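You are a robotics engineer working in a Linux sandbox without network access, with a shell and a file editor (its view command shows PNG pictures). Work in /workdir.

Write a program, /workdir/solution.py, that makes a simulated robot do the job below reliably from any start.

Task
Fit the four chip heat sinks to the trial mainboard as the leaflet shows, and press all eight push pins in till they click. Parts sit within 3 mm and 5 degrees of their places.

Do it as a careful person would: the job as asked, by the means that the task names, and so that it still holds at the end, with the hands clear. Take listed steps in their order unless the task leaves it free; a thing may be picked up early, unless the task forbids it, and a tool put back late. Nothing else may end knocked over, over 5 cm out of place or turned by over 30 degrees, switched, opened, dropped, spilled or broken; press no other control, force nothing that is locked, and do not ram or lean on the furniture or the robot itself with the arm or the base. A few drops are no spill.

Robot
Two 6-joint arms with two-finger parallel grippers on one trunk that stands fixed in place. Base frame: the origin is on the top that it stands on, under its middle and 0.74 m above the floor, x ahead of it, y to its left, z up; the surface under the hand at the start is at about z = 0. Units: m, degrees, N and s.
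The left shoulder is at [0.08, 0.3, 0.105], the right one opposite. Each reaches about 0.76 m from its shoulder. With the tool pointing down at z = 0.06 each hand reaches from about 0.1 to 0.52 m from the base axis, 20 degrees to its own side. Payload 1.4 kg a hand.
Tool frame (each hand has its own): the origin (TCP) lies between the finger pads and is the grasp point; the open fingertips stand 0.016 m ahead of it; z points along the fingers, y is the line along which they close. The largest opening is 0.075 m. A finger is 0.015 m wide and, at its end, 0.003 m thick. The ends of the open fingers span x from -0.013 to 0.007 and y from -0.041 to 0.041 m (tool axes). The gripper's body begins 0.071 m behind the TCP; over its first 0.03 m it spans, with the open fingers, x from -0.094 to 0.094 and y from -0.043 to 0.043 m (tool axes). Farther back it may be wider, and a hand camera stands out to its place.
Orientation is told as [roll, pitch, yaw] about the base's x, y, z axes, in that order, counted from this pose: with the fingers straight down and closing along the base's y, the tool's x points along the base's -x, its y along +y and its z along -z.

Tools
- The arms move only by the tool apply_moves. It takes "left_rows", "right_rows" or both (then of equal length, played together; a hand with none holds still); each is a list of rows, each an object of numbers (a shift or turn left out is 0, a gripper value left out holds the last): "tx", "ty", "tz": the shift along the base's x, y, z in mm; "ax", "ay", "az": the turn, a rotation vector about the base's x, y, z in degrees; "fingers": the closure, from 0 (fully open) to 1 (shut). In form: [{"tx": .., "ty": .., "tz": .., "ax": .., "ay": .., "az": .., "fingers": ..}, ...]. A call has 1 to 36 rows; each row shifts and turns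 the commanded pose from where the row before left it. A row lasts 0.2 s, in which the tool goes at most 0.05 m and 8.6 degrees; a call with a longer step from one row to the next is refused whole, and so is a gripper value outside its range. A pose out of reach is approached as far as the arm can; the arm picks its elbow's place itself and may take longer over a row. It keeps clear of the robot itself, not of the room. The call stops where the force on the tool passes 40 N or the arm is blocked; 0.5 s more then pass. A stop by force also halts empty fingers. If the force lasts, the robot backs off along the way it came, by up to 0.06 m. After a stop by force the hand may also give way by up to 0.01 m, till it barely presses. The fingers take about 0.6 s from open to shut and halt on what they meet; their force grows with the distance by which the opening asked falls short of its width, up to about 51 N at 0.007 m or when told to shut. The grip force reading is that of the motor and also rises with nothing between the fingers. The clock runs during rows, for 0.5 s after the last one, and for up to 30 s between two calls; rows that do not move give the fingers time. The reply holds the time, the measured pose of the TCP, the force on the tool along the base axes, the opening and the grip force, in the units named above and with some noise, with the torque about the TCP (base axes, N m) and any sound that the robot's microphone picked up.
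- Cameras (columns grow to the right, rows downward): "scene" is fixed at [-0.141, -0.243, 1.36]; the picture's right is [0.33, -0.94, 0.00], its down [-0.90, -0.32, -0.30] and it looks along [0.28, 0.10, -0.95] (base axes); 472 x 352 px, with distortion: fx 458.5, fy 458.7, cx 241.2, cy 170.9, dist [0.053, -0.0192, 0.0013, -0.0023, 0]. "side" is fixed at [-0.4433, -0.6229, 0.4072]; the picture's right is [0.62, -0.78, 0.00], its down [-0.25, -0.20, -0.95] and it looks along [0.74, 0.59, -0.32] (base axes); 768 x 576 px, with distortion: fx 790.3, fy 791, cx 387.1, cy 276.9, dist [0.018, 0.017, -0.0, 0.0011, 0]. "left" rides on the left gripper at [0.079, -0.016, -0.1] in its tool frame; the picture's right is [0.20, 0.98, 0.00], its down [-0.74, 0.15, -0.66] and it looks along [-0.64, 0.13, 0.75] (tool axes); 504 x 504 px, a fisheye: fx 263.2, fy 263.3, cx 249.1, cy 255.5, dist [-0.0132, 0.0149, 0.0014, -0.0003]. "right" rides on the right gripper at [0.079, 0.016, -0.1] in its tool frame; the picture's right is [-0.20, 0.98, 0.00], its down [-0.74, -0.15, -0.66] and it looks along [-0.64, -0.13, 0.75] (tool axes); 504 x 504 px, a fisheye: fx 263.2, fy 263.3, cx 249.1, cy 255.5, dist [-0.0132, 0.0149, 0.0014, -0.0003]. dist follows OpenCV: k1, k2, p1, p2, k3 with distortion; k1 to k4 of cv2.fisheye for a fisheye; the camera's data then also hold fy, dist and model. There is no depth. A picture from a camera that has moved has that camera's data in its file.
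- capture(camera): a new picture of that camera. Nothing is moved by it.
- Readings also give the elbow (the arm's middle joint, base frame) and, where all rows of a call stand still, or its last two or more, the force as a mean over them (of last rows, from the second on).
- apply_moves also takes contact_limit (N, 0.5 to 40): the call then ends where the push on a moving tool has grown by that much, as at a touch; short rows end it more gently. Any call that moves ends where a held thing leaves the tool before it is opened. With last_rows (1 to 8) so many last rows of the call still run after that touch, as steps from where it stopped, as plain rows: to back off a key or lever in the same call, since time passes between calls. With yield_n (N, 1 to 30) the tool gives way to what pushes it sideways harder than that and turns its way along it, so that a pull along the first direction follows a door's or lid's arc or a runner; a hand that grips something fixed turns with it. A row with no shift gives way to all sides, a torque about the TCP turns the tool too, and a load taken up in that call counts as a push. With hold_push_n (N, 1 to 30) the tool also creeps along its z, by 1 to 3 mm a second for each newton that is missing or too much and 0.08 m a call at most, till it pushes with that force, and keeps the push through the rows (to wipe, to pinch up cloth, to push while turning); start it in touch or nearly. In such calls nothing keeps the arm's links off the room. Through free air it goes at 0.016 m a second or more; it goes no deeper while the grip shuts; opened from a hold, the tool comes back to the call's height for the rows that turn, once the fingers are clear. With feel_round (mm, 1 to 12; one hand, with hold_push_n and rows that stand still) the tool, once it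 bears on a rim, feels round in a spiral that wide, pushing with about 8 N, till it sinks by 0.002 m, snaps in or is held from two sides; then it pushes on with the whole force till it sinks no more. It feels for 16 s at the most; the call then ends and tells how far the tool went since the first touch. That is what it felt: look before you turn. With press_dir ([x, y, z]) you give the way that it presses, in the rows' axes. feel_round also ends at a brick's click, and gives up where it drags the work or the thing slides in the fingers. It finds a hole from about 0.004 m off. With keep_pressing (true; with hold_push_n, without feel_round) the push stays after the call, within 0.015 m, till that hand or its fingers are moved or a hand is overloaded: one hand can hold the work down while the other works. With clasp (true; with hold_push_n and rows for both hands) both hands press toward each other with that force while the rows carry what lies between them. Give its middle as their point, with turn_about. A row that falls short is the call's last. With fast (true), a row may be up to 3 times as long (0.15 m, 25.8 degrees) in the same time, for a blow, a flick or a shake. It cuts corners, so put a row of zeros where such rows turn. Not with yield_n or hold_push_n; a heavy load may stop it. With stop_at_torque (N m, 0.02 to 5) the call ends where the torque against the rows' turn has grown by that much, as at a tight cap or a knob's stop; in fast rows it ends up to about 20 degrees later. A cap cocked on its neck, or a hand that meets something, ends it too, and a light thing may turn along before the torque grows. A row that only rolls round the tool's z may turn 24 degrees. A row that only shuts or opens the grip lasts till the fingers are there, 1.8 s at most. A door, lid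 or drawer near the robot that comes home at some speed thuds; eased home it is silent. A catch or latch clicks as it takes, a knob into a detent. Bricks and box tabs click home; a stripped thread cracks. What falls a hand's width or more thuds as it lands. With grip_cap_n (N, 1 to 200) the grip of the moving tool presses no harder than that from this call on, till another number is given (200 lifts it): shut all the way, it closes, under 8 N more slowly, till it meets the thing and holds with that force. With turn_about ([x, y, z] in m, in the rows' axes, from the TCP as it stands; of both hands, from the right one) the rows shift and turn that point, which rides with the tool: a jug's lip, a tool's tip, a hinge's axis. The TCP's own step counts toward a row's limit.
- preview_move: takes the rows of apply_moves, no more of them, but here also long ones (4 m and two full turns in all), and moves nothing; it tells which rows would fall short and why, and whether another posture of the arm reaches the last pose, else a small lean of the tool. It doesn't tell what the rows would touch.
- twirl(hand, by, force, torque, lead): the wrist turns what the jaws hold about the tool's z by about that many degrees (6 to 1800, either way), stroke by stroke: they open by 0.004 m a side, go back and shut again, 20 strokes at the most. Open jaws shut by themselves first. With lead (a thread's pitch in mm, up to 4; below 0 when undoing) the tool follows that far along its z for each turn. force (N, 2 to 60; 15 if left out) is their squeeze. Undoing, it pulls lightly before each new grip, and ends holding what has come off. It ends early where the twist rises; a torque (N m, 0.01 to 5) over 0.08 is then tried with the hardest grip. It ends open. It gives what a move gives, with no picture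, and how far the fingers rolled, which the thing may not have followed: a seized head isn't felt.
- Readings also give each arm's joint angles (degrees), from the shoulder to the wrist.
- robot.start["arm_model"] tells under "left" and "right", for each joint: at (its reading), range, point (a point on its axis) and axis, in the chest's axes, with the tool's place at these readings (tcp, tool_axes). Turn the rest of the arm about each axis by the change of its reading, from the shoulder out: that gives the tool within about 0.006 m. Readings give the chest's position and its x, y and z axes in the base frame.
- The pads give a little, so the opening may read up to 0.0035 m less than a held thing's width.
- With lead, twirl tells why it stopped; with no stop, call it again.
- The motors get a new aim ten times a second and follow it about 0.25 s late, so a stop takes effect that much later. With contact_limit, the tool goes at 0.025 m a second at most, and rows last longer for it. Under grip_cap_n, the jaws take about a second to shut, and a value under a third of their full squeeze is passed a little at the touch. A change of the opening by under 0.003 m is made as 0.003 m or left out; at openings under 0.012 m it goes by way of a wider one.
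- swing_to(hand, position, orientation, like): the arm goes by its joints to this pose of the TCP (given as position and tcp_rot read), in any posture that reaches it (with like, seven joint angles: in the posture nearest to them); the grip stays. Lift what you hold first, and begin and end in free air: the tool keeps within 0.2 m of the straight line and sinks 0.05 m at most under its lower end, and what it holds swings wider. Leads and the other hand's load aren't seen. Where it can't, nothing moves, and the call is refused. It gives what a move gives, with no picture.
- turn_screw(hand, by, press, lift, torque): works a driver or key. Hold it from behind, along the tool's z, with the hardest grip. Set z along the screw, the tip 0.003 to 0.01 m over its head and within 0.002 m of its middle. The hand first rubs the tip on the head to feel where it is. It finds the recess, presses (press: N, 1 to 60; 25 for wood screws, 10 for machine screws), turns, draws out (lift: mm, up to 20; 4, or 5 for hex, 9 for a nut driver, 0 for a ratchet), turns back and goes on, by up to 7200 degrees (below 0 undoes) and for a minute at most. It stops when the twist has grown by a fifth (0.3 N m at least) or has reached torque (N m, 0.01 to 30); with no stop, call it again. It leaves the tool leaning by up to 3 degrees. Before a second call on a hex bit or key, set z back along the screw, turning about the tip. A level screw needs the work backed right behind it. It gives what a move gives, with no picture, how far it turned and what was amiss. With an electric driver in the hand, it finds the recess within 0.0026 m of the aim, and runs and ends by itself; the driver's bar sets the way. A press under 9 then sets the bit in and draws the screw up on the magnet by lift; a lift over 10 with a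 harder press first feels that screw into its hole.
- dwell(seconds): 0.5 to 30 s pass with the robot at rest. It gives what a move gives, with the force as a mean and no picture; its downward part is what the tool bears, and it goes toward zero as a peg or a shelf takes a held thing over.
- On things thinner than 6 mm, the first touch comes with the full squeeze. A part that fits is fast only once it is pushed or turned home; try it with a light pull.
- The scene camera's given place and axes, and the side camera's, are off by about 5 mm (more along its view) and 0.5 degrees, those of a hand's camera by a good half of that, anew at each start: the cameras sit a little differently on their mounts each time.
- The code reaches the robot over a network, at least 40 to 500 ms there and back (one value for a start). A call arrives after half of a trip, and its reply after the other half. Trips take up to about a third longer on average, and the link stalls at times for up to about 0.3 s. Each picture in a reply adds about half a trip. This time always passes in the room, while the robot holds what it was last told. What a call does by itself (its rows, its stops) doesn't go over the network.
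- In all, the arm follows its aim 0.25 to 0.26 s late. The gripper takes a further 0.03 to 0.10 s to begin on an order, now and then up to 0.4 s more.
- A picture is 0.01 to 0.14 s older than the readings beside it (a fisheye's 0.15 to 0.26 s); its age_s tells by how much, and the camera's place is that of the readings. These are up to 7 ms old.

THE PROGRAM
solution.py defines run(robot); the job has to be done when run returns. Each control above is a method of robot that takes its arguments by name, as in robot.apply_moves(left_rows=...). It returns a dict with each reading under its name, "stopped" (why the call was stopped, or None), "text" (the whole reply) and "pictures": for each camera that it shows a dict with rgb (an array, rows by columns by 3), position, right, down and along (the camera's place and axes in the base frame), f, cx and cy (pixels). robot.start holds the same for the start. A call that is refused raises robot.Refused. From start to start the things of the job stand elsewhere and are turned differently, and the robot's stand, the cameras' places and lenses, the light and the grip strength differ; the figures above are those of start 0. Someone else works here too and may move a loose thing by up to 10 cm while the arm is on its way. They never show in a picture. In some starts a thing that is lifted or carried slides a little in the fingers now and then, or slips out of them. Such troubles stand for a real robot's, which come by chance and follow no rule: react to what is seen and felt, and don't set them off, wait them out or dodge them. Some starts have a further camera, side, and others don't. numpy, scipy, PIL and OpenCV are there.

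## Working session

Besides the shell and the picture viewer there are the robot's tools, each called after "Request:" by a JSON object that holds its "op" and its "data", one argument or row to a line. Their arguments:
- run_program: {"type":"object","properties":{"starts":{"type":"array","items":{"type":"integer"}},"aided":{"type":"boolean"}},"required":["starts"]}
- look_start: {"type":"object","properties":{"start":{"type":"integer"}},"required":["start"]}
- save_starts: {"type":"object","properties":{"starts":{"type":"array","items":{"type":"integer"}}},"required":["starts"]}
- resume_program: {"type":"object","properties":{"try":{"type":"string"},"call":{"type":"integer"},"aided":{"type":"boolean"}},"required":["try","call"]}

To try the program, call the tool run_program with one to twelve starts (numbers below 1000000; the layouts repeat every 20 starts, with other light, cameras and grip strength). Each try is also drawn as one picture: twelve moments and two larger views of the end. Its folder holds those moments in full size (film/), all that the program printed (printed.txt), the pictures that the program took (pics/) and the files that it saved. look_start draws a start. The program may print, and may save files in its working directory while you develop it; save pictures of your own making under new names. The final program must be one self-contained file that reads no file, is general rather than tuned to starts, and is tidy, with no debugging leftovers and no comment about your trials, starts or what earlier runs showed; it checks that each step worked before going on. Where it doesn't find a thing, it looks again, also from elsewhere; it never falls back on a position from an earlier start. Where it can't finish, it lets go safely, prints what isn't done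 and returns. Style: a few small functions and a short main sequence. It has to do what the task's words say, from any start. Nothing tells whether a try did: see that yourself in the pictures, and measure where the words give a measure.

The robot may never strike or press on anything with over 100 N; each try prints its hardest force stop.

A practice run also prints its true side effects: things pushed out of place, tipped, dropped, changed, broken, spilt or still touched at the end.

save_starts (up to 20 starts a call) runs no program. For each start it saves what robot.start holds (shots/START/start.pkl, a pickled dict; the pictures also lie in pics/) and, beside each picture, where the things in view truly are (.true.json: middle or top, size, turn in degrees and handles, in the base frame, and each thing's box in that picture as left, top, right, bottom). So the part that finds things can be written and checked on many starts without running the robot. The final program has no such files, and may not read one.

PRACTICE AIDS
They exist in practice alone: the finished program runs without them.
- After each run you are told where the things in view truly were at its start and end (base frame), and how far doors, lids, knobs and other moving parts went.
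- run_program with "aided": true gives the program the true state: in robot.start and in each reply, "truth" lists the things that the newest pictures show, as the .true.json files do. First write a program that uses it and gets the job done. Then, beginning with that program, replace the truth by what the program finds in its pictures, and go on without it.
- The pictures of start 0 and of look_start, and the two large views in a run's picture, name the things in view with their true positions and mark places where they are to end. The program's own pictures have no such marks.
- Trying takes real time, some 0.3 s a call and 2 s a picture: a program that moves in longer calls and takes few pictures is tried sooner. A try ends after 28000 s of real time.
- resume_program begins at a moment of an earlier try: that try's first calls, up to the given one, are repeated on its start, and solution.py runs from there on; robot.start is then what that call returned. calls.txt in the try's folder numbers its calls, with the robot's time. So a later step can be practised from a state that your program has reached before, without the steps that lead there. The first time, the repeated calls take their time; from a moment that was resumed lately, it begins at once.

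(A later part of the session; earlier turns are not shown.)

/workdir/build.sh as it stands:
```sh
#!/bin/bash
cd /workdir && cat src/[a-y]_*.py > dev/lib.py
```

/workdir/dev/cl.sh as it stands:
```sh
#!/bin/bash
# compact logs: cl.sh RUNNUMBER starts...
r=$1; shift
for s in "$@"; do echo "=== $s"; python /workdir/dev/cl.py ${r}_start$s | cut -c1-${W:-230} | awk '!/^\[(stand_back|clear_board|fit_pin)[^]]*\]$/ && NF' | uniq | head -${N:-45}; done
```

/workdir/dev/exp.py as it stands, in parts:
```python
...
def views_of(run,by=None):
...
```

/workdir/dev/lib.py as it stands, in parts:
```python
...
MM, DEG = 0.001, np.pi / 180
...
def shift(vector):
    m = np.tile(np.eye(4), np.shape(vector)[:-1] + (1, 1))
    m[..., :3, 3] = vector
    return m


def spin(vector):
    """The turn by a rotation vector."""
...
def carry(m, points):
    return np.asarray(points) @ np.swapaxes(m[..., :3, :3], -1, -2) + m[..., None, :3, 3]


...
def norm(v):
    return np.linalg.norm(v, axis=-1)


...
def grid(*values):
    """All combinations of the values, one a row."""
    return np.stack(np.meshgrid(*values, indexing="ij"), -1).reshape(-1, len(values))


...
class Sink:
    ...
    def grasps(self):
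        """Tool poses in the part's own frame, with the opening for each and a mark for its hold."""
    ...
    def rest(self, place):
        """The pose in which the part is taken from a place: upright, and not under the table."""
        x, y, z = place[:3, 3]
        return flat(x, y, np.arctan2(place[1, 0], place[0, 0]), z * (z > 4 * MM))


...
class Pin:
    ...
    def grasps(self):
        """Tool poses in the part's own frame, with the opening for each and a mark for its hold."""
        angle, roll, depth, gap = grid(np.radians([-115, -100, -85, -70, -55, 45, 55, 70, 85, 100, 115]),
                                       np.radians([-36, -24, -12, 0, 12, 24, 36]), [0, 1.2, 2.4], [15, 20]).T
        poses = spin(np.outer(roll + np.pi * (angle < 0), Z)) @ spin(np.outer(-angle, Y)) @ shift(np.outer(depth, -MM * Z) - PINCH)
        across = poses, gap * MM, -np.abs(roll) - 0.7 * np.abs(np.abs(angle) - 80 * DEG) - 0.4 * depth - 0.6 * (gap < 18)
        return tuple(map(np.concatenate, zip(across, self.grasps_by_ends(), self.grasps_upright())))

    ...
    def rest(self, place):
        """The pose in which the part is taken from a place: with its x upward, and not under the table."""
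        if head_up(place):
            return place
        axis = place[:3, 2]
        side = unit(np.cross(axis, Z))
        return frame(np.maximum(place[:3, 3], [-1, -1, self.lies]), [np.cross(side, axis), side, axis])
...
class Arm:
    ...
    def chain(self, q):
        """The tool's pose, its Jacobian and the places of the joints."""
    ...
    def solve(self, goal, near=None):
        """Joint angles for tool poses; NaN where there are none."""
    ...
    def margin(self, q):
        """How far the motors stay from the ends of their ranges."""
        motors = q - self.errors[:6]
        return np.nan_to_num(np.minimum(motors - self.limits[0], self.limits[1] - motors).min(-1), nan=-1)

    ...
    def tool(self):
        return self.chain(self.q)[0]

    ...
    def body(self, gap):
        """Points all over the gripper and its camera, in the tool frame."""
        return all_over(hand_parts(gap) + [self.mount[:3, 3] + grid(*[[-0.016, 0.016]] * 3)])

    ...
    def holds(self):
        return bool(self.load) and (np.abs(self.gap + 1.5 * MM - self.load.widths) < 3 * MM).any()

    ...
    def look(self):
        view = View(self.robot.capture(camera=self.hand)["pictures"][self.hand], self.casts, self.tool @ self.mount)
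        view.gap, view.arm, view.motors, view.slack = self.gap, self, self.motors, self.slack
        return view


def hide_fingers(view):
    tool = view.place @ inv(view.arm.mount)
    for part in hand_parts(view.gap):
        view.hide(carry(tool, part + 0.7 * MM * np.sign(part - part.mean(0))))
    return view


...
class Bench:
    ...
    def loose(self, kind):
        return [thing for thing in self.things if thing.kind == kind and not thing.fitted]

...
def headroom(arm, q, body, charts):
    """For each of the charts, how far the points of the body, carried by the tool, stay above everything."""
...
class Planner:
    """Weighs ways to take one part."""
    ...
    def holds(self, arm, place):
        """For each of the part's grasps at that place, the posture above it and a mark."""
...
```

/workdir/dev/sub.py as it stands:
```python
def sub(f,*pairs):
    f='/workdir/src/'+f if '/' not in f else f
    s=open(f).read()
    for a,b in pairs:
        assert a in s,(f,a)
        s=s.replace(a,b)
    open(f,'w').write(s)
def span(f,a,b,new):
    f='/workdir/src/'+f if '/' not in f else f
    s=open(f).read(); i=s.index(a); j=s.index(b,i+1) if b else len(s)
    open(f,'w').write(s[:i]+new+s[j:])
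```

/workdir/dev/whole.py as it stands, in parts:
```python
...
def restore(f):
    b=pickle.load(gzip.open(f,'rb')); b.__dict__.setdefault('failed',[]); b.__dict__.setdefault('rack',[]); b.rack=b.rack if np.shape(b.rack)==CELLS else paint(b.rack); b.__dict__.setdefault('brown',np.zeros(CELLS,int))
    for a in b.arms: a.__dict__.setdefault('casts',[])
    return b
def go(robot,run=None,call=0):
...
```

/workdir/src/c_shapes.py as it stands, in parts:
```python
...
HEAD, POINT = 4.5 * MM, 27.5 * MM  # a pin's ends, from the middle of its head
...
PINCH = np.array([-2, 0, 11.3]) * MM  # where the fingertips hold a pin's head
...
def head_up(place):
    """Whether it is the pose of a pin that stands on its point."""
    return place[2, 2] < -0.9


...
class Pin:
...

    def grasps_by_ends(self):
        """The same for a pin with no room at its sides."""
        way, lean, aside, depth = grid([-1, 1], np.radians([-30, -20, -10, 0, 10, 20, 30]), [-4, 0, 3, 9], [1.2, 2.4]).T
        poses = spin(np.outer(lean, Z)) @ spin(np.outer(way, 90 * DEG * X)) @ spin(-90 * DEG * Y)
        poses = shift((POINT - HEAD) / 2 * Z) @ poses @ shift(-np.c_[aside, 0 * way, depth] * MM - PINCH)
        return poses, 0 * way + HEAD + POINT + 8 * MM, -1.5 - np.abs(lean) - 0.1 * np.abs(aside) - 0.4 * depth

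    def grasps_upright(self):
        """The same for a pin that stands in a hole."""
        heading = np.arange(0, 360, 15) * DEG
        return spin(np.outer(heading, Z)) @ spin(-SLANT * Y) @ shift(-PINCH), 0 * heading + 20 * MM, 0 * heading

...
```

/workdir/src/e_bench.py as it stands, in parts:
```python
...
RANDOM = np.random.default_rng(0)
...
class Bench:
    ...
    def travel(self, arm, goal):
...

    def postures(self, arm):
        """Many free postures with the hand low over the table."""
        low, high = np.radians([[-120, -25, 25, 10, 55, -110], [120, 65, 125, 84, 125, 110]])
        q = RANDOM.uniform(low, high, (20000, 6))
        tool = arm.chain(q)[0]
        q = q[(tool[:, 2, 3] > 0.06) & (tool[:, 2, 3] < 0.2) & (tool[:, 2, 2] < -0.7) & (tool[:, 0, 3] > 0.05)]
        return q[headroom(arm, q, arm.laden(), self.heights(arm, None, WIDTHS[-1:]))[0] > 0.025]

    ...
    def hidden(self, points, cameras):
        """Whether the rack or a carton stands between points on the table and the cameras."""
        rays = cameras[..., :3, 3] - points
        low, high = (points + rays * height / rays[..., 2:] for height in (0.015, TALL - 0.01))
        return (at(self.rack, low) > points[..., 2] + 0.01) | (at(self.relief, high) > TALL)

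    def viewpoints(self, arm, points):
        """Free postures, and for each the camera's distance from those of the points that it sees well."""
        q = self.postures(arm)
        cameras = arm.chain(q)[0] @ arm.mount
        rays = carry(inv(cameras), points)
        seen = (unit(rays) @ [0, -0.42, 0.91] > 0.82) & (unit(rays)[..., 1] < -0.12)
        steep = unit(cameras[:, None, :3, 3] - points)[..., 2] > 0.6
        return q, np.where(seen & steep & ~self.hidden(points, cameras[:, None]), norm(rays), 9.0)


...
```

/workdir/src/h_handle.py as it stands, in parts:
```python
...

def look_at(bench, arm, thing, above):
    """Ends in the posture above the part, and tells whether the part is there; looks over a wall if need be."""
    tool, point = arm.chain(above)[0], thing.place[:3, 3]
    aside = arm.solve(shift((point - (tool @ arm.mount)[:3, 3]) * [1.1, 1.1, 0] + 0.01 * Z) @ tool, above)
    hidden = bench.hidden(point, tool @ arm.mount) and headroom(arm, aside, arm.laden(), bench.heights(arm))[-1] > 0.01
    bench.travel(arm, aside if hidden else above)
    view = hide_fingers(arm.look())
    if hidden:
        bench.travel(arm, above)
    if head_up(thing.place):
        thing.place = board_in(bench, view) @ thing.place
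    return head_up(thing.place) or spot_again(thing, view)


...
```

```bash
cd /workdir && cat dev/t21.py dev/t20.py | head -80; N=70 dev/cl.sh 063 59
```

```text
import sys; sys.path+=['/workdir/dev','/workdir']
from whole import *; from t1 import *
run,a,z=sys.argv[1],int(sys.argv[2]),int(sys.argv[3])
ims=[]
for v in views_of('/workdir/runs/'+run):
    if a<=v.r['n']<=z:
        im=v.lens['rgb'][...,::-1].copy(); cv2.putText(im,f"{v.r['n']} {v.r['by'][0]}",(5,20),0,0.6,(0,255,255),2); ims.append(im)
n=int(sys.argv[4]) if len(sys.argv)>4 else 3
ims+=[0*ims[0]]*(-len(ims)%n)
cv2.imwrite('o.png',cv2.resize(np.vstack([np.hstack(ims[k:k+n]) for k in range(0,len(ims),n)]),None,fx=3/n if n>3 else 1,fy=3/n if n>3 else 1,interpolation=cv2.INTER_AREA))
import sys; sys.path+=['/workdir/dev','/workdir']
from whole import *; from t1 import *
run,ck=sys.argv[1:3]
b=restore(f'/workdir/runs/{run}/ck_{ck}.gz')
vs=list(views_of('/workdir/runs/'+run,'survey board_views'))
ims=[]
for t in b.loose('pin'):
    print(t.place[:3,3]/MM,t.place[:3,2])
    w=sorted(Planner(b,t).ways(),key=lambda w:-w.mark)[:3]; print([(x.arm.hand,round(x.mark,1)) for x in w])
    row=[overlay(t,v,110,3) for v in nearest(vs,t.place[:3,3],3)]
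    c=cell(t.place[:3,3]); m=cv2.applyColorMap((np.sqrt(np.clip(np.maximum(b.relief,paint(b.bodies()))/0.1,0,1))*255).astype(np.uint8),cv2.COLORMAP_JET)[c[0]-55:c[0]+56,c[1]-55:c[1]+56][::-1,::-1]
    row+=[np.zeros_like(row[0])]*(3-len(row))
    ims.append(np.hstack(row+[cv2.resize(m,row[0].shape[:2],interpolation=cv2.INTER_NEAREST)]))
cv2.imwrite('o.png',np.vstack(ims))
=== 59
 rms0.49/10 rms0.58/20 rack0.57 Fpi:0.90 Fpi:0.90 Fpi:0.89 Fpi:0.87 Fpi:0.84 Fpi:0.83 Fpi:0.79 Fpi:0.84 Fbl:0.55 Fgo:0.51 Fbl:0.39 Fsi:0.42
 pick pin r #350 m2.9 @318,-181,13 s1.00/0.81 d-2.1,0.4,1.1 h8:-4.2,13.6 SET m3.6 @205,-0
 pick black l #192 m3.5 @401,153,0 s0.92/0.73 d-0.0,-0.2,-3.1 h49:0.6,17.9 seat m3.3 ih0.78(0.0,-0.5,0°) |L-0.8 ok0.74(0.1,-0.2,-0.2,0°)
 pick gold l #204 m2.8 @348,279,1 s0.87/0.73 d0.1,1.4,-2.3 h39:3.2,18.9 seat m3.1 ih0.82(-0.3,-1.8,0°) |(-1.3,1.1)L-1.0 ok0.73(-0.6,-1.1,1.3,1°)
 pick blue l #138 m2.9 @152,83,-0 s0.91/0.68 h35:1.9,20.9 seat m2.6 ih0.78(0.3,-1.6,-1°) |L-0.2 ok0.67(0.2,0.1,0.4,0°)
 pick silver l #192 m3.4 @249,178,0 s0.89/0.59 d0.1,0.1,-1.6 h33:0.7,19.2 seat m3.6 ih0.72(-0.3,-1.7,1°) |L-0.3 ok0.69(-0.4,-0.4,0.7,0°)
 pick pin r #354 m1.8 @480,-238,6 s1.00/0.89 h9:-3.2,10.9 sw85 ih1.00 P27°(-2.3,9.7)
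  ins m1.6 @31,96 e63 |8.2~4 4.1 -1.0/12N*
 pick pin r #354 m1.8 @205,-1,5 s0.91/0.21 h8:-1.7,11.3 sw85 ih1.00 P33°(-0.7,10.0)
  ins m2.6 @49,20 e95 |5.8 4.7 2.4/13N -1.6/16N*
[fit_pin 381]bb
 pick pin r #102 m3.6 @427,-334,5 s0.00/0.03 moved5,-8
TROUBLE the pin part is no longer where it was
search ['pin'] [ 0.43 -0.34 0.01] Fpi:0.95
[fit_pin 408]bb
 pick pin r #102 m3.6 @425,-245,5 A6 s1.00/0.91 h9:-2.6,10.0 SET m2.7 @205,-0
 pick pin l #354 m2.7 @205,-0,7 s1.00/0.54 h9:-1.0,10.6 sw85 ih1.00 P32°(-0.3,9.9)
  ins m2.6 @-40,33 e90 |5.5 4.3 3.3/14N -1.0/16N*
[fit_pin 482]bb
 pick pin r #102 m3.6 @209,-219,5 s1.00/0.91 h9:-2.9,11.1 SET m2.7 @205,-35 d-0.1,1.9,-0.1
 pick pin l #354 m2.7 @205,-34,5 s1.00/0.46 h8:-1.6,11.7 sw85 ih1.00 P30°(-0.8,11.0)
  ins m2.6 @-44,95 e108 |7.9 3.9 -1.3/12N*
[fit_pin 558]bb
 pick pin r #102 m3.6 @147,-215,5 s0.97/0.91 h9:-1.8,11.0 SET m2.7 @205,-35
 pick pin l #354 m2.7 @205,-35,5 s0.94/0.48 moved-3,3 h9:-2.1,11.3 sw85 ih1.00 P28°(-0.8,11.0)
  ins m3.3 @46,-27 e66 |5.1~4 3.8 1.9/12N -3.4/15N*
 pick pin r #188 m2.5 @305,-413,7 s0.88/0.78 h8:-1.4,13.2 SET m2.7 @205,-35 d1.0,1.8,1.1
 pick pin r #354 m2.7 @206,-33,7 s0.91/0.48 d-0.2,0.4,-2.1 h9:-2.5,9.2 sw85 ih1.00 P31°(-0.2,9.4)
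  ins m3.2 @38,-93 e101 |5.6 4.7 3.8/12N 2.8/18N 0.7/21N -3.5/23N ih1.00(-0.6,-0.2,3°) P34°(-0.8,9.3)
  ins m3.2 @38,-93 e99 |10.9 |6.3 4.6 3.4/13N -0.8/16N*
 pick pin r #142 m2.0 @378,-398,6 s0.96/0.72 d1.9,-0.7,7.8 d1.9,-1.5,6.7 d1.8,-1.7,6.9
TROUBLE the fingers do not get down round the pin part
search ['pin'] [ 0.38 -0.4 0.01] Fpi:0.94
 pick pin r #188 m1.8 @377,-398,7 s0.70/0.85 moved3,-4 h8:-2.4,13.6 SET m3.3 @205,35
 pick pin r #354 m3.3 @205,35,7 s0.97/0.32 moved-4,1 h9:-2.6,10.1 sw85 ih1.00 P32°(-0.4,10.5)
  ins m3.3 @-40,-12 e111 |6.8 5.1 3.6/12N -0.8/14N*
TROUBLE the pin part cannot be taken where it lies
search ['pin'] [0.39 0.37 0.01] Fpi:0.90
TROUBLE the pin part cannot be taken where it lies
search ['pin'] [0.39 0.37 0.01] Fpi:0.86
 pick pin l #548 m0.0 @387,373,6 s0.00/0.03 moved14,-1
TROUBLE the pin part is no longer where it was
search ['pin'] [0.4 0.37 0. ] Fpi:0.92
TROUBLE the pin part cannot be taken where it lies
search ['pin'] [0.39 0.37 0.01] Fpi:0.91
 pick pin l #555 m-1.4 @386,372,7 s0.46/0.35 moved9,-12 h0:0.8,12.3
TROUBLE the left hand does not hold the pin part
```

```bash
cd /workdir && N=70 dev/cl.sh 063 60; cat dev/exp.py | head -60
```

```text
=== 60
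 rms0.45/10 rms0.68/20 rack0.51 Fpi:0.91 Fpi:0.87 Fpi:0.87 Fpi:0.86 Fpi:0.86 Fpi:0.93
closer pin 0.725 0.89 [231.12 -75.7 9.31] Fpi:0.89
closer pin 0.698 0.737 [ 272.88 -110.81 13.71] Fpi:0.74 Fbl:0.62 Fgo:0.66 Fbl:0.55
closer silver 0.326 0.419 [186.59 16.13 1.3 ] Fsi:0.42
 pick pin l #110 m2.9 @273,-110,12 s0.83/0.37 h8:-1.8,12.9 SET m3.6 @170,105
 pick pin r #356 m1.0 @454,-18,13 s1.00/0.88 moved1,3 d4.2,2.0,2.8 d4.3,1.9,2.1 d3.6,1.4,1.5 h0:-2.5,11.1
TROUBLE the right hand does not hold the pin part
search ['pin'] [0.49 0.01 0.04] A4
closer pin 0.786 0.925 [455.8 -32.1 12.03] Fpi:0.93
 pick pin r #516 m-0.1 @456,-32,14 s1.00/0.86 d0.5,0.9,3.9 d0.4,0.7,3.3 d0.6,0.9,3.4 h30:3.7,13.4 SET m3.6 @275,140 d-0.2,1.0,3.4 d-0.2,1.0,3.1 d0.1,1.3,2.8
 pick black l #198 m3.4 @400,153,0 s0.84/0.63 h49:1.0,20.3 seat m3.4 ih0.71(-0.5,0.1,0°) |L-1.9 ok0.79(-0.3,-0.3,-0.3,0°)
 pick gold r #198 m3.0 @206,183,2 s0.79/0.74 h39:2.1,21.1 seat m3.3 ih0.81(-0.4,-0.8,0°) |L2.6 ih0.77(-0.2,0.2,-0°) |L-1.9 ok0.76(-0.2,0.9,0.1,0°)
 pick blue l #30 m2.9 @375,257,-1 s0.88/0.72 h35:-0.4,20.5 seat m2.6 ih0.79(0.3,-0.8,-1°) |L-0.6 ok0.72(0.6,-0.3,0.2,0°)
 pick silver r #78 m3.7 @187,16,2 s0.93/0.54 d-0.1,-0.5,-1.6 h33:-0.2,17.5 seat m3.3 ih0.70(-1.0,0.2,-0°) |L-0.8 ok0.81(0.3,0.4,0.8,0°)
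 pick pin r #354 m2.7 @180,-428,5 s0.97/0.90 h9:-2.8,12.1 sw85 ih1.00 P25°(-2.5,10.9)
  ins m1.6 @31,96 e66 |5.8 2.8 -2.2*
 pick pin l #354 m2.7 @233,-76,5 s1.00/0.90 h8:-1.2,11.1 sw85
TROUBLE the left hand does not hold the pin part
cut short
TROUBLE the left arm was stopped on its way
search ['pin'] [ 0.22 -0.11 0.14] A4 Fpi:0.89
 pick pin l #354 m2.7 @169,106,5 s0.97/0.28 h9:-2.4,11.4 sw85 ih0.88 P30°(-2.1,10.5)
  ins m2.4 @49,20 e69 |5.1 3.8 -1.7/12N*
 pick pin r #354 m2.7 @270,-211,6 s1.00/0.92 h9:-1.9,10.7 sw85 ih1.00 P29°(-0.3,10.0)
  ins m2.6 @-44,95 e88 |7.0 4.0/11N 2.2/14N -1.8/17N*
 pick pin r #354 m2.7 @152,-83,6 s1.00/0.85 h9:-1.9,10.5 sw85 ih1.00 P29°(-1.1,8.9)
  ins m2.6 @-40,33 e106 |10.2 |10.3 |6.0 3.9 1.6/12N -2.5/15N*
 pick pin r #396 m2.7 @275,141,9 s0.00/0.03 moved5,2
TROUBLE the pin part is no longer where it was
search ['pin'] [0.28 0.14 0.01]
closer pin 0.565 0.402 [385.73 -89.81 14.2 ]
closer pin 0.47 0 [345.43 -91.48 15.85]
search ['pin'] None Fpi:0.89
 pick pin r #354 m2.7 @240,-146,4 s0.97/0.90 h9:-2.2,10.3 sw85 ih1.00 P24°(-1.0,9.0)
  ins m2.6 @38,-93 e99 |5.8 3.7 1.7/13N -2.5/15N*
 pick pin r #396 m3.1 @314,-414,6 s1.00/0.80 d-0.6,0.2,1.8 d-0.6,0.5,1.6 h8:-2.4,12.3 sw100 ih1.00 P27°(-0.8,11.7)
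  ins m3.3 @46,-27 e76 |5.6 3.2 1.5/12N -2.7/16N*
 pick pin l #102 m3.6 @324,301,6 s1.00/0.81 h8:-1.4,11.0 SET m3.3 @205,-0
 pick pin l #354 m3.3 @205,0,6 s1.00/0.60 h9:-3.0,11.5 sw85 ih1.00 P30°(-2.1,10.6)
  ins m3.7 @-40,-12 e87 |11.0 |6.5 4.1 -1.4/12N*
 pick pin r #442 m2.3 @491,-195,5 s0.97/0.66 h8:-0.8,13.5 SET m3.3 @205,-0
 pick pin r #354 m3.3 @205,-0,6 s0.91/0.27 h8:-1.6,10.8 sw85 ih1.00 P25°(0.0,10.6)
  ins m3.3 @-40,-96 e112 |8.2 4.4 3.1/14N -0.8/15N*
import sys; sys.path+=['/workdir/dev','/workdir']
from lib import *; from tap import *
def fresh(b):
    for a in b.arms: a.load=getattr(a,'load',None)
    for t in b.things:
        if t.kind!='pin': t.__dict__.update(Sink(t.kind,t.place).__dict__|{k:v for k,v in t.__dict__.items() if k in ('done',)})
    return b
def resume(robot,f):
    robot=Tap(robot); d=load(f); b=fresh(d['bench']); b.robot=robot
    for a in b.arms: a.robot=robot
    return robot,b,d
def tr(robot,name,near):
    c=[x for x in robot.last if name in x['name']]
    if not c: return None
    x=min(c,key=lambda x:norm(np.array(x['centre'])-near)); return x['centre'],x['yaw'],x['tilt']
import copy, glob, json, lib
REC=[]
def record(b,robot):
    """Notes what was known at each look, so that the views can be made again offline."""
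    look=Arm.look
    def noted(arm):
        v=look(arm); f=sys._getframe(1)
        names=[]
        while f and len(names)<3: names.append(f.f_code.co_name); f=f.f_back
        thing=sys._getframe(1).f_locals.get('thing')
        r=dict(n=robot.n,by=names,lens={k:x for k,x in v.lens.items() if k!='rgb'},place=v.place,gap=v.gap,hand=arm.hand,mount=arm.mount,tool=arm.tool,q=arm.q,
               load=copy.copy(arm.load),thing=copy.copy(thing),things=[copy.copy(t) for t in b.things],board=b.board,truth=robot.__dict__.get('last'))
        pickle.dump(r,open('rec.pkl','ab')); return v
    Arm.look=noted
class FakeArm: pass
def views_of(run,by=None):
    casts={'left':[],'right':[]}; rs=[]; f=open(run+'/rec.pkl','rb')
    try:
        while True: rs.append(pickle.load(f))
    except EOFError: pass
    fs=sorted(glob.glob(run+'/pics/*_left.png')+glob.glob(run+'/pics/*_right.png'),key=lambda s:int(s.split('/')[-1].split('_')[0]))[-len(rs):]
    for r,name in zip(rs,fs):
        if by and not set(by.split())&set(r['by']): continue
        assert r['hand'] in name
        v=View(dict(r['lens'],rgb=cv2.imread(name)[...,::-1].copy()),casts[r['hand']],r['place']); v.gap=r['gap']; v.arm=a=FakeArm(); v.r=r; v.name=name
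        a.mount,a.tool,a.hand,a.load,a.gap=r['mount'],r['tool'],r['hand'],r['load'],r['gap']
        yield v
def true_alpha(robot,a):
    c=tr(robot,'pin',a.tool[:3,3]); al=np.radians(np.arange(-10,100,0.5)); e=abs(np.arccos(-(a.tool@spin(np.outer(al,Y)))[:,2,2])/DEG-c[2])
    return [round(x/DEG) for k,x in enumerate(al[1:-1],1) if e[k]<min(e[k-1],e[k+1])]
def words(r): return [l for l in r['text'].split('\n') if l and not any(l.startswith(a) for a in ('left_','right_','chest','clock')) and 'joints allow' not in l]
```

```bash
cd /workdir && grep -n "^==\|^pick" runs/063_start59/log.txt | tail -12; ls runs/063_start59/ck_* | tr '\n' ' '; python - <<'E'
import sys; sys.path+=['/workdir/dev','/workdir']
from whole import *
for v in views_of('/workdir/runs/063_start59','look_at'):
    if v.r['n']>800: print(v.r['n'],v.name,v.place[:3,3].round(3),v.tool[:3,3].round(3) if hasattr(v,'tool') else v.r['tool'][:3,3].round(3))
E
```

```text
315:== fit_sink blue call 864 cpu 124
316:== fit_sink silver call 864 cpu 124
317:== fit_pin call 864 cpu 124
319:== stand_back call 864 cpu 125
323:== clear_board call 875 cpu 128
324:== fit_sink black call 875 cpu 128
325:== fit_sink gold call 875 cpu 129
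326:== fit_sink blue call 875 cpu 129
327:== fit_sink silver call 875 cpu 129
328:== fit_pin call 875 cpu 129
329:pick pin left 555 -1.365 [386.05 372.     6.7 ]
334:== stand_back call 886 cpu 129
runs/063_start59/ck_152.gz runs/063_start59/ck_176.gz runs/063_start59/ck_201.gz runs/063_start59/ck_232.gz runs/063_start59/ck_257.gz runs/063_start59/ck_281.gz runs/063_start59/ck_330.gz runs/063_start59/ck_381.gz runs/063_start59/ck_392.gz runs/063_start59/ck_408.gz runs/063_start59/ck_482.gz runs/063_start59/ck_558.gz runs/063_start59/ck_640.gz runs/063_start59/ck_735.gz runs/063_start59/ck_753.gz runs/063_start59/ck_767.gz runs/063_start59/ck_827.gz runs/063_start59/ck_840.gz runs/063_start59/ck_849.gz runs/063_start59/ck_855.gz runs/063_start59/ck_864.gz runs/063_start59/ck_875.gz runs/063_start59/ck_886.gz 855 /workdir/runs/063_start59/pics/917_left.png [0.39 0.45 0.24] [0.4  0.37 0.13]
881 /workdir/runs/063_start59/pics/944_left.png [0.4  0.43 0.25] [0.4  0.37 0.13]
```

```bash
cd /workdir && grep -n -A22 "pick pin left 354 2.7.*23[23]" runs/063_start60/log.txt | head -40; cat dev/tap.py
```

```text
122:pick pin left 354 2.704 [232.96 -75.78   4.94]
123-anchor True [-0.4   1.4  -1.6   0.35  0.22 -0.02]
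124-  spot 1.0 0.896 [ 0.5  -0.12 -0.46  2.51  2.34  0.34]
125-  down [ 0.11  0.43 -0.04] [0.6, -1.5, 2.6]
126-  held 0.008 [-1.25  0.   11.08]
127-  swing 84.803 0.192 21.625 [-0.99 -4.89 -6.07]
128-TROUBLE the left hand does not hold the pin part
129-== stand_back call 509 cpu 82
130-cut short
131-TROUBLE the left arm was stopped on its way
132-== stand_back call 510 cpu 82
133-search ['pin'] [ 0.22 -0.11  0.14]
134-anchor True [-2.2   2.8  -0.7  -0.04  0.95 -0.22]
135-found pin 0.89 [ 240.46 -146.07    4.27] [-0.73 -0.67 -0.11]
136-== clear_board call 530 cpu 94
137-== fit_sink black call 530 cpu 94
138-== fit_sink gold call 530 cpu 94
139-== fit_sink blue call 530 cpu 95
140-== fit_sink silver call 530 cpu 95
141-== fit_pin call 530 cpu 95
142-pick pin left 354 2.704 [169.26 106.14   5.48]
143-  spot 0.97 0.283 [-0.03 -0.62 -0.94 -3.34 -8.87  0.42]
144-  down [-0.25  0.62  0.26] [0.2, -0.2, 5.4]
import pickle, time, numpy as np
np.set_printoptions(precision=2,suppress=True,linewidth=170)
class Tap:
    """Wraps the robot; keeps the truth and counts calls."""
    def __init__(s,robot):
        s.robot=robot; s.start=robot.start; s.Refused=robot.Refused; s.n=0; s.truth=[]; s.log=open('tap.txt','w'); s.t0=time.time()
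        s.note(robot.start)
    def note(s,r):
        t=r.get('truth')
        if t is not None:
            s.last=t['things'] if isinstance(t,dict) else t; s.truth.append((s.n,s.last))
    def __getattr__(s,name):
        def call(**k):
            r=getattr(s.robot,name)(**k); s.n+=1; s.note(r)
            extra=[l for l in r.get('text','').split('\n') if l and not any(l.startswith(a) for a in ('left_','right_','chest','clock')) and 'joints allow' not in l]
            h='left' if 'left_rows' in k else 'right'
            print(s.n,name,{a:(len(b) if a.endswith('rows') and isinstance(b,list) else b) for a,b in k.items()},r.get('stopped'),r.get(h+'_position'),r.get(h+'_force'),r.get(h+'_finger_gap'),r.get(h+'_grasp_force'),extra if name!='capture' else '',file=s.log,flush=True)
            return r
        return call
def dump(name,bench,**more):
    for k in more.values():
        if isinstance(k,list):
            for v in k:
                if hasattr(v,'open'): v.open=np.packbits(v.open,axis=1)
    keep=[bench.robot]+[a.robot for a in bench.arms]
    bench.robot=None
    for a in bench.arms: a.robot=None
    vs=[v for k in more.values() if isinstance(k,list) for v in k if hasattr(v,'rgb')]; rg=[v.rgb for v in vs]
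    for v in vs: v.rgb=None
    for v,_,_ in bench.sightings: v.rgb=v.rgb
    pickle.dump(dict(bench=bench,**more),open(name,'wb'))
    for v,r in zip(vs,rg): v.rgb=r; v.open=np.unpackbits(v.open,axis=1,count=r.shape[1])
    bench.robot=keep[0]
    for a in bench.arms: a.robot=keep[0]
def load(name):
    import cv2
    d=pickle.load(open(name,'rb'))
    for k in d.values():
        if isinstance(k,list):
            for v in k:
                if hasattr(v,'rgb'): v.rgb=cv2.GaussianBlur(v.lens['rgb'].astype(np.float32),(0,0),0.6); v.open=np.unpackbits(v.open,axis=1,count=v.rgb.shape[1])
    return d
```

```bash
cd /workdir && sed -n 490,512p runs/063_start60/tap.txt | cut -c1-330; python dev/t21.py 063_start59 850 885 2
```

```text
490 swing_to {'hand': 'left', 'position': [0.2457208120370196, -0.009582131342676034, 0.1396930500990709], 'orientation': [44.54416439176744, 4.092224706571242, -156.70048308997167], 'like': [67.5, -16.4, 0.0, 131.5, 21.1, 93.2, -91.7]} None [0.1428, -0.5952, 0.1974] [0.9, -1.8, 0.8] 0.0135 0.0 []
491 apply_moves {'right_rows': 2, 'grip_cap_n': 200} None [0.1429, -0.5946, 0.1972] [1.5, -1.9, 2.0] 0.0602 0.0 []
492 apply_moves {'right_rows': 21} None [0.2892, -0.0797, 0.1862] [-1.5, 0.0, -0.6] 0.0602 0.2 []
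493 swing_to {'hand': 'right', 'position': [0.28885977448530326, -0.07693288599820813, 0.1874798397894904], 'orientation': [48.73830310179342, -7.749709236630529, 22.1014242925965], 'like': [21.0, 9.0, 0.0, 92.5, 71.3, 41.9, -0.7]} None [0.2889, -0.0794, 0.1862] [-1.8, -1.4, -2.4] 0.0602 0.1 []
494 apply_moves {'right_rows': 12} None [0.2701, -0.0222, 0.1386] [0.9, -0.4, 1.9] 0.0602 0.0 []
495 apply_moves {'left_rows': 2, 'grip_cap_n': 2} None [0.2461, -0.01, 0.1394] [1.4, -3.6, 1.8] 0.0092 5.5 []
496 apply_moves {'right_rows': 3, 'contact_limit': 30} None [0.2739, -0.0254, 0.1338] [-2.1, 1.2, 1.3] 0.0605 0.4 []
497 apply_moves {'right_rows': 3, 'contact_limit': 30} None [0.2764, -0.0291, 0.1323] [-1.5, 1.0, 2.5] 0.0605 1.0 []
498 apply_moves {'right_rows': 3, 'contact_limit': 30} None [0.2801, -0.0363, 0.128] [2.7, 1.6, 0.6] 0.0605 0.4 []
499 apply_moves {'right_rows': 3, 'contact_limit': 30} None [0.2801, -0.0385, 0.1265] [2.9, 2.6, 1.9] 0.0605 0.3 []
500 apply_moves {'right_rows': 3, 'contact_limit': 30} None [0.2774, -0.0419, 0.1234] [4.3, 2.8, 1.7] 0.0605 0.8 []
501 apply_moves {'right_rows': 3, 'contact_limit': 30} None [0.2748, -0.0462, 0.1194] [2.5, 2.2, 1.6] 0.0602 0.6 []
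502 apply_moves {'right_rows': 3, 'contact_limit': 30} None [0.2732, -0.0468, 0.1184] [2.3, 1.6, 1.0] 0.0605 1.3 []
503 apply_moves {'right_rows': 4} None [0.2748, -0.0365, 0.1262] [-3.2, -1.2, -0.2] 0.0602 0.0 []
504 apply_moves {'left_rows': 2, 'grip_cap_n': 200} None [0.2457, -0.0118, 0.1396] [1.0, -1.2, 0.2] 0.0084 50.8 []
505 apply_moves {'right_rows': 12} None [0.2965, -0.0918, 0.1792] [-2.8, 0.5, -0.9] 0.0602 0.2 []
506 apply_moves {'right_rows': 19} None [0.1455, -0.6004, 0.2026] [0.3, -1.3, 0.2] 0.0602 0.0 []
507 swing_to {'hand': 'right', 'position': [0.14207857844843175, -0.5984282570803967, 0.2044437915109796], 'orientation': [2.182857653892779, -22.69759180383571, -77.44129775296328], 'like': [-75.4, -0.2, 0.0, 87.3, 70.3, 88.0, 1.2]} None [0.1444, -0.6005, 0.2035] [2.1, -1.8, 1.3] 0.0602 0.0 []
508 apply_moves {'left_rows': 11} None [0.2177, -0.1117, 0.1386] [0.2, 3.4, -0.5] 0.0084 51.2 []
509 swing_to {'hand': 'left', 'position': [0.21671811386836004, -0.11242634682044579, 0.1392593620286687], 'orientation': [42.09254857566824, 2.7206602644032998, -153.9492732560363], 'like': [79.0, 4.9, 0.0, 111.0, 22.8, 101.8, -80.6]} None [0.1442, -0.6004, 0.2034] [0.5, -2.7, 0.8] 0.0602 0.0 []
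510 apply_moves {'left_rows': 31} stopped in row 1 (left hand): the held thing left the tool; the commanded pose is now the measured one [0.2186, -0.1103, 0.1384] [0.7, -0.1, -1.7] 0.0 39.4 ['heard: thud', 'stopped in row 1 (left hand): the held thing left the tool; the commanded pose is now the measured one']
511 apply_moves {'left_rows': 31} None [0.1373, 0.5758, 0.1999] [-0.5, -0.5, -1.4] 0.0 39.7 []
512 swing_to {'hand': 'left', 'position': [0.1373734913185501, 0.5757824062673018, 0.20375952966544775], 'orientation': [-2.92431404009981, -17.785998963283784, 77.63133045951933], 'like': [-75.7, -1.0, 0.0, 87.9, 75.8, 87.9, 1.2]} None [0.1446, -0.6002, 0.2033] [0.2, 0.5, 0.6] 0.0602 0.0 []
```

View /workdir/o.png

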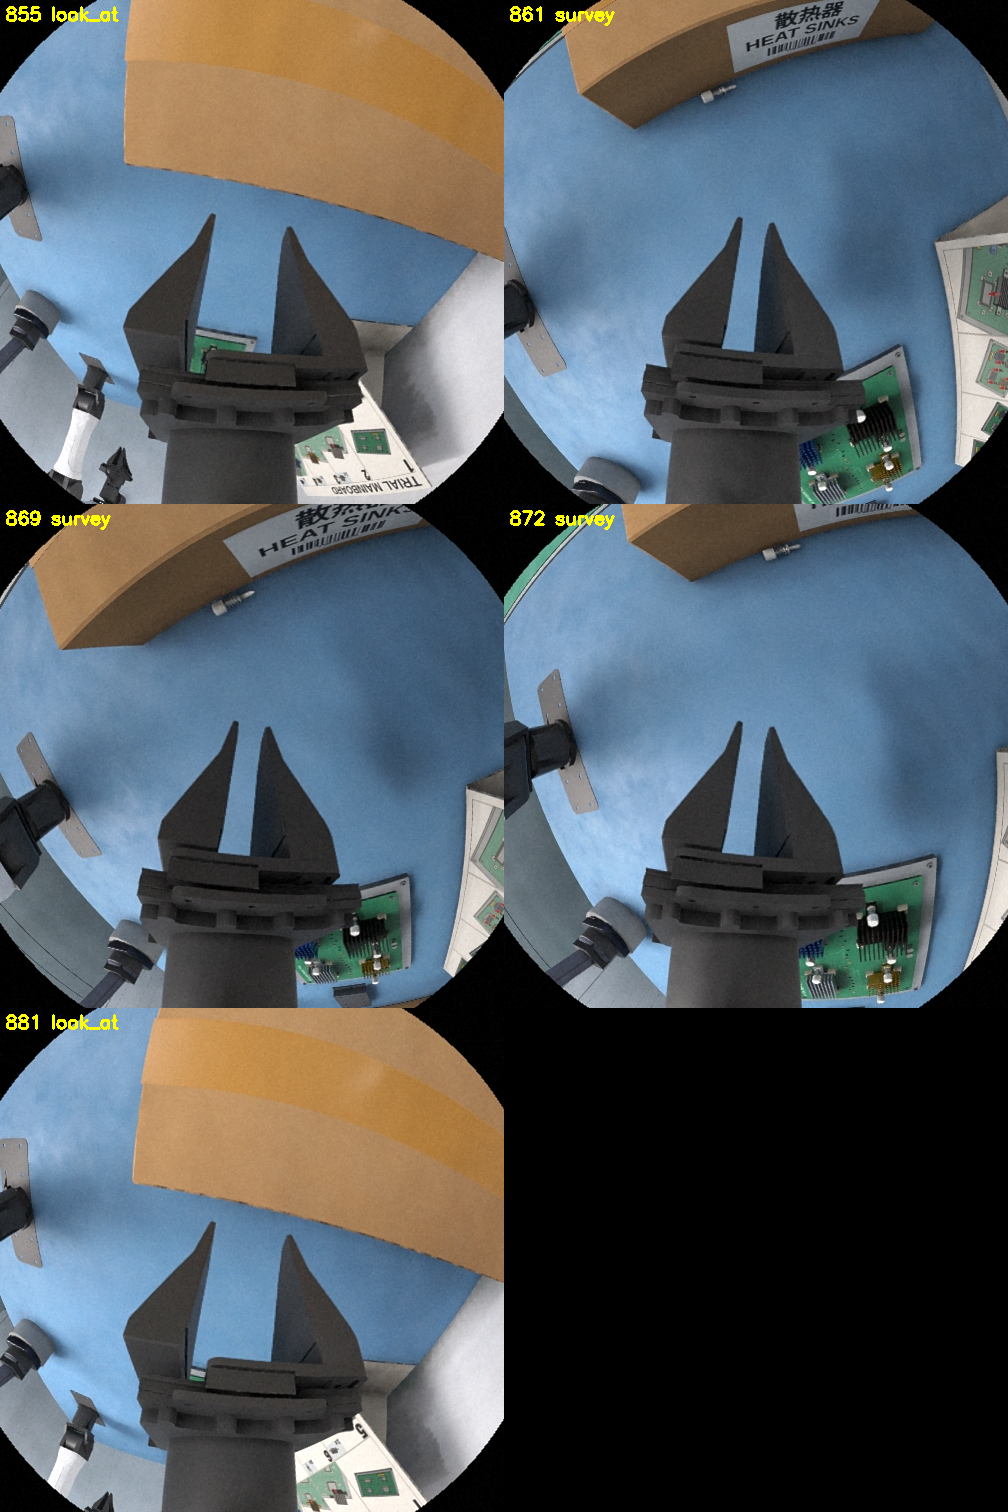

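```bash
cd /workdir && cat > dev/t40.py <<'E'
import sys; sys.path+=['/workdir/dev','/workdir']
from whole import *; from t1 import *
run=sys.argv[1]
for ck in sys.argv[2:]:
    b=restore(f'/workdir/runs/{run}/ck_{ck}.gz')
    for t in b.loose('pin'):
        p=t.place[:3,3]; print(ck,p/MM,t.place[:3,2])
        pl=Planner(b,t); arm=b.arms[int(p[1]<0)]
        above,m=pl.holds(arm,t.rest(t.place))
        k=np.argsort(-m)[:6]; print(k,m[k])
        for d in (-30,-15,0,15,30,45):
            print(d,(at(b.relief,p+np.c_[np.full(30,d),np.arange(-10,20),np.zeros(30)]*MM)*100).round().astype(int))
        g=t.grasps(); place=t.rest(t.place)
        idx=np.flatnonzero(g[1]>0.03); q=arm.solve(place@g[0][idx]); 
        room=headroom(arm,q,arm.body(g[1][idx[0]]),pl.charts[arm])
        ok=arm.margin(q)>DEG
        print('reach',ok.sum(),'of',len(idx),'best room',np.sort(room[0][ok])[::-1][:8]/MM)
E
python dev/t40.py 063_start59 735 827 849 864 875; grep -n "barred" runs/063_start59/log.txt | wc -l
```

```text
735 [386.73 372.24   5.95] [ 0.99  0.02 -0.13]
[557 556 591 597 596 590] [ -4.72  -5.41 -99.   -99.   -99.   -99.  ]
-30 [ 0  0  0  0  0  0  0  0  0  0  0  0  0  0  0  0  0  0 10 10 10 10 10 10 10 10 10 10 10 10]
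-15 [ 0  0  0  0  0  0  0  0  0  0  0  0  0  0  0  0  0 10 10 10 10 10 10 10 10 10 10 10 10 10]
0 [ 0  0  0  0  0  0  0  0  0  0  0  0  0  0  0  0  0  0  0 10 10 10 10 10 10 10 10 10 10 10]
15 [ 0  0  0  0  0  0  0  0  0  0  0  0  0  0  0  0  0  0 10 10 10 10 10 10 10 10 10 10 10 10]
30 [ 0  0  0  0  0  0  0  0  0  0  0  0  0  0  0  0  0 10 10 10 10 10 10 10 10 10 10 10 10 10]
45 [ 0  0  0  0  0  0  0  0  0  0  0  0  0  0  0  0  0 10 10 10 10 10 10 10 10 10 10 10 10 10]
reach 112 of 112 best room [-0.24 -1.43 -2.79 -3.96 -5.22 -6.33 -7.44 -8.47]
735 [ 377.87 -398.33    6.35] [ 0.56 -0.82 -0.1 ]
[143 189 140 142 191 488] [2.01 1.81 1.76 1.41 1.33 1.32]
-30 [0 0 0 0 0 0 0 0 0 0 0 0 0 0 0 0 0 0 0 0 0 0 0 0 0 0 0 0 0 0]
-15 [0 0 0 0 0 0 0 0 0 0 0 0 0 0 0 0 0 0 0 0 0 0 0 0 0 0 0 0 0 0]
0 [0 0 0 0 0 0 0 0 0 0 0 0 0 0 0 0 0 0 0 0 0 0 0 0 0 0 0 0 0 0]
15 [0 0 0 0 0 0 0 0 0 0 0 0 0 0 0 0 0 0 0 0 0 0 0 0 0 0 0 0 0 0]
30 [0 0 0 0 0 0 0 0 0 0 0 0 0 0 0 0 0 0 0 0 0 0 0 0 0 0 0 0 0 0]
45 [0 0 0 0 0 0 0 0 0 0 0 0 0 0 0 0 0 0 0 0 0 0 0 0 0 0 0 0 0 0]
reach 72 of 112 best room [1.36 1.16 1.16 1.16 1.16 0.84 0.59 0.32]
849 [386.86 373.18   5.58] [ 1.   -0.   -0.09]
[548 549 555 554 557 556] [ 0.03 -0.45 -1.65 -2.35 -3.28 -3.97]
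-30 [ 0  0  0  0  0  0  0  0  0  0  0  0  0  0  0  0  0 10 10 10 10 10 10 10 10 10 10 10 10 10]
-15 [ 0  0  0  0  0  0  0  0  0  0  0  0  0  0  0  0  0  0 10 10 10 10 10 10 10 10 10 10 10 10]
0 [ 0  0  0  0  0  0  0  0  0  0  0  0  0  0  0  0  0  0  0 10 10 10 10 10 10 10 10 10 10 10]
15 [ 0  0  0  0  0  0  0  0  0  0  0  0  0  0  0  0  0 10 10 10 10 10 10 10 10 10 10 10 10 10]
30 [ 0  0  0  0  0  0  0  0  0  0  0  0  0  0  0  0  0  0 10 10 10 10 10 10 10 10 10 10 10 10]
45 [ 0  0  0  0  0  0  0  0  0  0  0  0  0  0  0  0  0  0 10 10 10 10 10 10 10 10 10 10 10 10]
reach 112 of 112 best room [ 0.83 -0.36 -0.7  -1.74 -1.88 -2.91 -3.41 -4.17]
875 [386.05 372.     6.7 ] [ 0.99  0.02 -0.12]
[555 554 563 557 562 556] [-1.37 -2.76 -3.49 -3.69 -4.13 -4.38]
-30 [ 0  0  0  0  0  0  0  0  0  0  0  0  0  0  0  0  0  0  0 10 10 10 10 10 10 10 10 10 10 10]
-15 [ 0  0  0  0  0  0  0  0  0  0  0  0  0  0  0  0  0  0  0 10 10 10 10 10 10 10 10 10 10 10]
0 [ 0  0  0  0  0  0  0  0  0  0  0  0  0  0  0  0  0  0  0  0 10 10 10 10 10 10 10 10 10 10]
15 [ 0  0  0  0  0  0  0  0  0  0  0  0  0  0  0  0  0  0 10 10 10 10 10 10 10 10 10 10 10 10]
30 [ 0  0  0  0  0  0  0  0  0  0  0  0  0  0  0  0  0  0  0 10 10 10 10 10 10 10 10 10 10 10]
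45 [ 0  0  0  0  0  0  0  0  0  0  0  0  0  0  0  0  0  0  0 10 10 10 10 10 10 10 10 10 10 10]
reach 112 of 112 best room [ 0.73 -0.46 -0.79 -1.83 -1.97 -2.22 -3.   -3.34]
8
```

```bash
cd /workdir && cat > dev/t41.py <<'E'
import sys; sys.path+=['/workdir/dev','/workdir']
from whole import *; from t1 import *
run,ck=sys.argv[1:3]
b=restore(f'/workdir/runs/{run}/ck_{ck}.gz')
t=b.loose('pin')[0]; p=t.place[:3,3]
pl=Planner(b,t); arm=b.arms[int(p[1]<0)]
above,m=pl.holds(arm,t.rest(t.place))
g=t.grasps(); place=t.rest(t.place)
idx=np.flatnonzero(g[1]>0.03); q=arm.solve(place@g[0][idx]); body=arm.body(g[1][idx[0]])
room=headroom(arm,q,body,pl.charts[arm])
G=grid([-1, 1], [-30, -20, -10, 0, 10, 20, 30], [-4, 0, 3, 9], [1.2, 2.4])
for k in range(len(idx)):
    if G[k,0]==1 and G[k,3]==1.2:
        pts=carry(place@g[0][idx[k]],body); h=pts[:,2]-at(pl.charts[arm][WIDTHS[0]],pts)
        print(idx[k],G[k],room[:,k]/MM,round(m[idx[k]],1),'worst',body[h.argmin()]/MM)
E
python dev/t41.py 063_start59 735
```

```text
518 [  1.  -30.   -4.    1.2] [-101.98 -101.98 -101.98 -101.98] -101.9 worst [ 6.  22.8 15.5]
520 [  1.  -30.    0.    1.2] [-99.99 -99.99 -99.99 -99.99] -101.5 worst [ 6.  22.8 15.5]
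522 [  1.  -30.    3.    1.2] [-93.23 -96.52 -98.51 -98.51] -101.8 worst [ 6.  24.1  8. ]
524 [  1.  -30.    9.    1.2] [-83.57 -84.57 -89.36 -95.53] -102.4 worst [ 6.  25.5  0. ]
526 [  1.  -20.   -4.    1.2] [-100.32 -100.32 -100.32 -100.32] -101.7 worst [ 6.  22.8 15.5]
528 [  1.  -20.    0.    1.2] [-98.96 -98.96 -98.96 -98.96] -101.3 worst [ 6.  22.8 15.5]
530 [  1.  -20.    3.    1.2] [-95.57 -95.68 -97.94 -97.94] -101.6 worst [ 6.  23.4 11.8]
532 [  1.  -20.    9.    1.2] [-77.36 -78.36 -88.9  -95.91] -102.2 worst [ 6.  26.6 -6. ]
534 [  1.  -10.   -4.    1.2] [-98.45 -98.45 -98.45 -98.45] -101.6 worst [ 6.  22.8 15.5]
536 [  1.  -10.    0.    1.2] [-97.76 -97.76 -97.76 -97.76] -101.2 worst [ 6.  22.8 15.5]
538 [  1.  -10.    3.    1.2] [-94.71 -97.24 -97.24 -97.24] -101.5 worst [ 6.  23.4 11.8]
540 [  1.  -10.    9.    1.2] [-62.65 -63.65 -79.7  -96.21] -102.1 worst [  6.   31.3 -21. ]
542 [ 1.   0.  -4.   1.2] [-96.43 -96.43 -96.43 -96.43] -101.4 worst [-1.  22.8 15.5]
544 [1.  0.  0.  1.2] [-96.43 -96.43 -96.43 -96.43] -101.0 worst [ 6.  22.8 15.5]
546 [1.  0.  3.  1.2] [-96.43 -96.43 -96.43 -96.43] -101.3 worst [ 6.  22.8 15.5]
548 [1.  0.  9.  1.2] [ -1.43  -1.43 -22.62 -96.43] -101.9 worst [-8.  22.8 15.5]
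550 [ 1.  10.  -4.   1.2] [-95.52 -95.52 -95.52 -96.73] -101.6 worst [-1.  22.8 15.5]
552 [ 1.  10.   0.   1.2] [-95.   -95.   -95.   -96.21] -101.2 worst [ 6.  22.8 15.5]
554 [ 1.  10.   3.   1.2] [-95.52 -95.52 -95.52 -96.73] -101.5 worst [ 6.  22.8 15.5]
556 [ 1.  10.   9.   1.2] [ -3.96  -3.96  -3.96 -96.55] -5.4 worst [-8.  22.8 15.5]
558 [ 1.  20.  -4.   1.2] [-94.55 -94.55 -94.55 -96.93] -101.7 worst [-1.  22.8 15.5]
560 [ 1.  20.   0.   1.2] [-93.53 -93.53 -95.91 -95.91] -101.3 worst [ 6.  22.8 15.5]
562 [ 1.  20.   3.   1.2] [-94.55 -94.55 -94.55 -96.93] -101.6 worst [ 6.  22.8 15.5]
564 [ 1.  20.   9.   1.2] [ -6.33  -6.33  -6.33 -96.59] -102.2 worst [-8.  22.8 15.5]
566 [ 1.  30.  -4.   1.2] [-93.55 -93.55 -93.55 -97.02] -101.9 worst [-1.  22.8 15.5]
568 [ 1.  30.   0.   1.2] [-92.06 -92.06 -95.53 -99.  ] -101.5 worst [ 6.  22.8 15.5]
570 [ 1.  30.   3.   1.2] [-93.55 -93.55 -93.55 -97.02] -101.8 worst [ 6.  22.8 15.5]
572 [ 1.  30.   9.   1.2] [ -8.47  -8.47  -8.47 -96.52] -102.4 worst [-8.  22.8 15.5]
```

```bash
cd /workdir && python - <<'E'
import sys; sys.path.insert(0,'dev')
from sub import *
sub('e_bench.py',
('''    def postures(self, arm):
        """Many free postures with the hand low over the table."""
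        low, high = np.radians([[-120, -25, 25, 10, 55, -110], [120, 65, 125, 84, 125, 110]])
        q = RANDOM.uniform(low, high, (20000, 6))
''','''    def postures(self, arm, near=None):
        """Many free postures with the hand low over the table."""
        low, high = np.radians([[-120, -25, 25, 10, 55, -110], [120, 65, 125, 84, 125, 110]])
        q = RANDOM.uniform(low, high, (20000, 6)) if near is None else RANDOM.normal(near, 15 * DEG, (5000, 6))
'''),
('''    def viewpoints(self, arm, points):''','''    def viewpoints(self, arm, points, near=None):'''),
('''        q = self.postures(arm)
        cameras''','''        q = self.postures(arm, near)
        cameras'''))
span('h_handle.py','def look_at(','    if head_up(thing.place):','''def look_at(bench, arm, thing, above):
    """Ends in the posture above the part, and tells whether the part is there; looks from aside if a wall hides it."""
    points, stop = thing.place[:3, 3] + grid([-5, 5], [-5, 5], [0]) * MM, above
    if bench.hidden(points, arm.chain(above)[0] @ arm.mount).any():
        q, distance = bench.viewpoints(arm, points, above)
        stop = np.vstack([q, above])[np.r_[norm(q - above) + 5 * distance.max(1), 9].argmin()]
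    bench.travel(arm, stop)
    view = hide_fingers(arm.look())
    if (stop != above).any():
        bench.travel(arm, above)
''')
span('c_shapes.py','    def grasps_by_ends','    def grasps_upright','''    def grasps_by_ends(self):
        """The same for a pin with no room at its sides; it lies with its point lower than its head."""
        way, level, lean, aside, depth = grid([-1, 1], np.radians([0, 6]), np.radians([-30, -20, -10, -4, 0, 4, 10, 20, 30]),
                                              [-4, 0, 3, 9], [1.2, 2.4]).T
        poses = spin(np.outer(level, Y)) @ spin(np.outer(lean, Z)) @ spin(np.outer(way, 90 * DEG * X)) @ spin(-90 * DEG * Y)
        poses = shift((POINT - HEAD) / 2 * Z) @ poses @ shift(-np.c_[aside, 0 * way, depth] * MM - PINCH)
        return poses, 0 * way + HEAD + POINT + 8 * MM, -1.5 - np.abs(lean) - 0.1 * np.abs(aside) - 0.4 * depth

''')
E
./build.sh; python dev/t40.py 063_start59 735 849 875 | grep -v "^-\?[0-9]* \[ *0 "
```

```text
735 [386.73 372.24   5.95] [ 0.99  0.02 -0.13]
[716 724 717 725 733 732] [ 0.42  0.35 -0.06 -0.13 -0.23 -2.58]
reach 288 of 288 best room [ 2.13  1.09  0.93 -0.11 -0.24 -0.45 -1.27 -1.43]
735 [ 377.87 -398.33    6.35] [ 0.56 -0.82 -0.1 ]
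[143 189 140 142 191 568] [2.01 1.81 1.76 1.41 1.33 1.32]
reach 184 of 288 best room [1.73 1.68 1.66 1.48 1.48 1.43 1.43 1.36]
849 [386.86 373.18   5.58] [ 1.   -0.   -0.09]
[716 724 644 717 725 733] [ 0.42  0.35  0.03 -0.06 -0.13 -0.23]
reach 288 of 288 best room [2.37 1.74 1.32 1.17 0.83 0.83 0.55 0.21]
875 [386.05 372.     6.7 ] [ 0.99  0.02 -0.12]
[716 724 722 730 717 725] [ 0.42  0.35  0.25  0.15 -0.06 -0.13]
reach 288 of 288 best room [3.1  2.47 2.05 1.9  1.56 1.28 0.86 0.73]
```

```bash
cd /workdir && cat > solution.py <<'E'
import sys; sys.path.insert(0,'/workdir/dev')
import whole
def run(robot): whole.go(robot,'063_start59',735)
E
```

```text
(no output)
```

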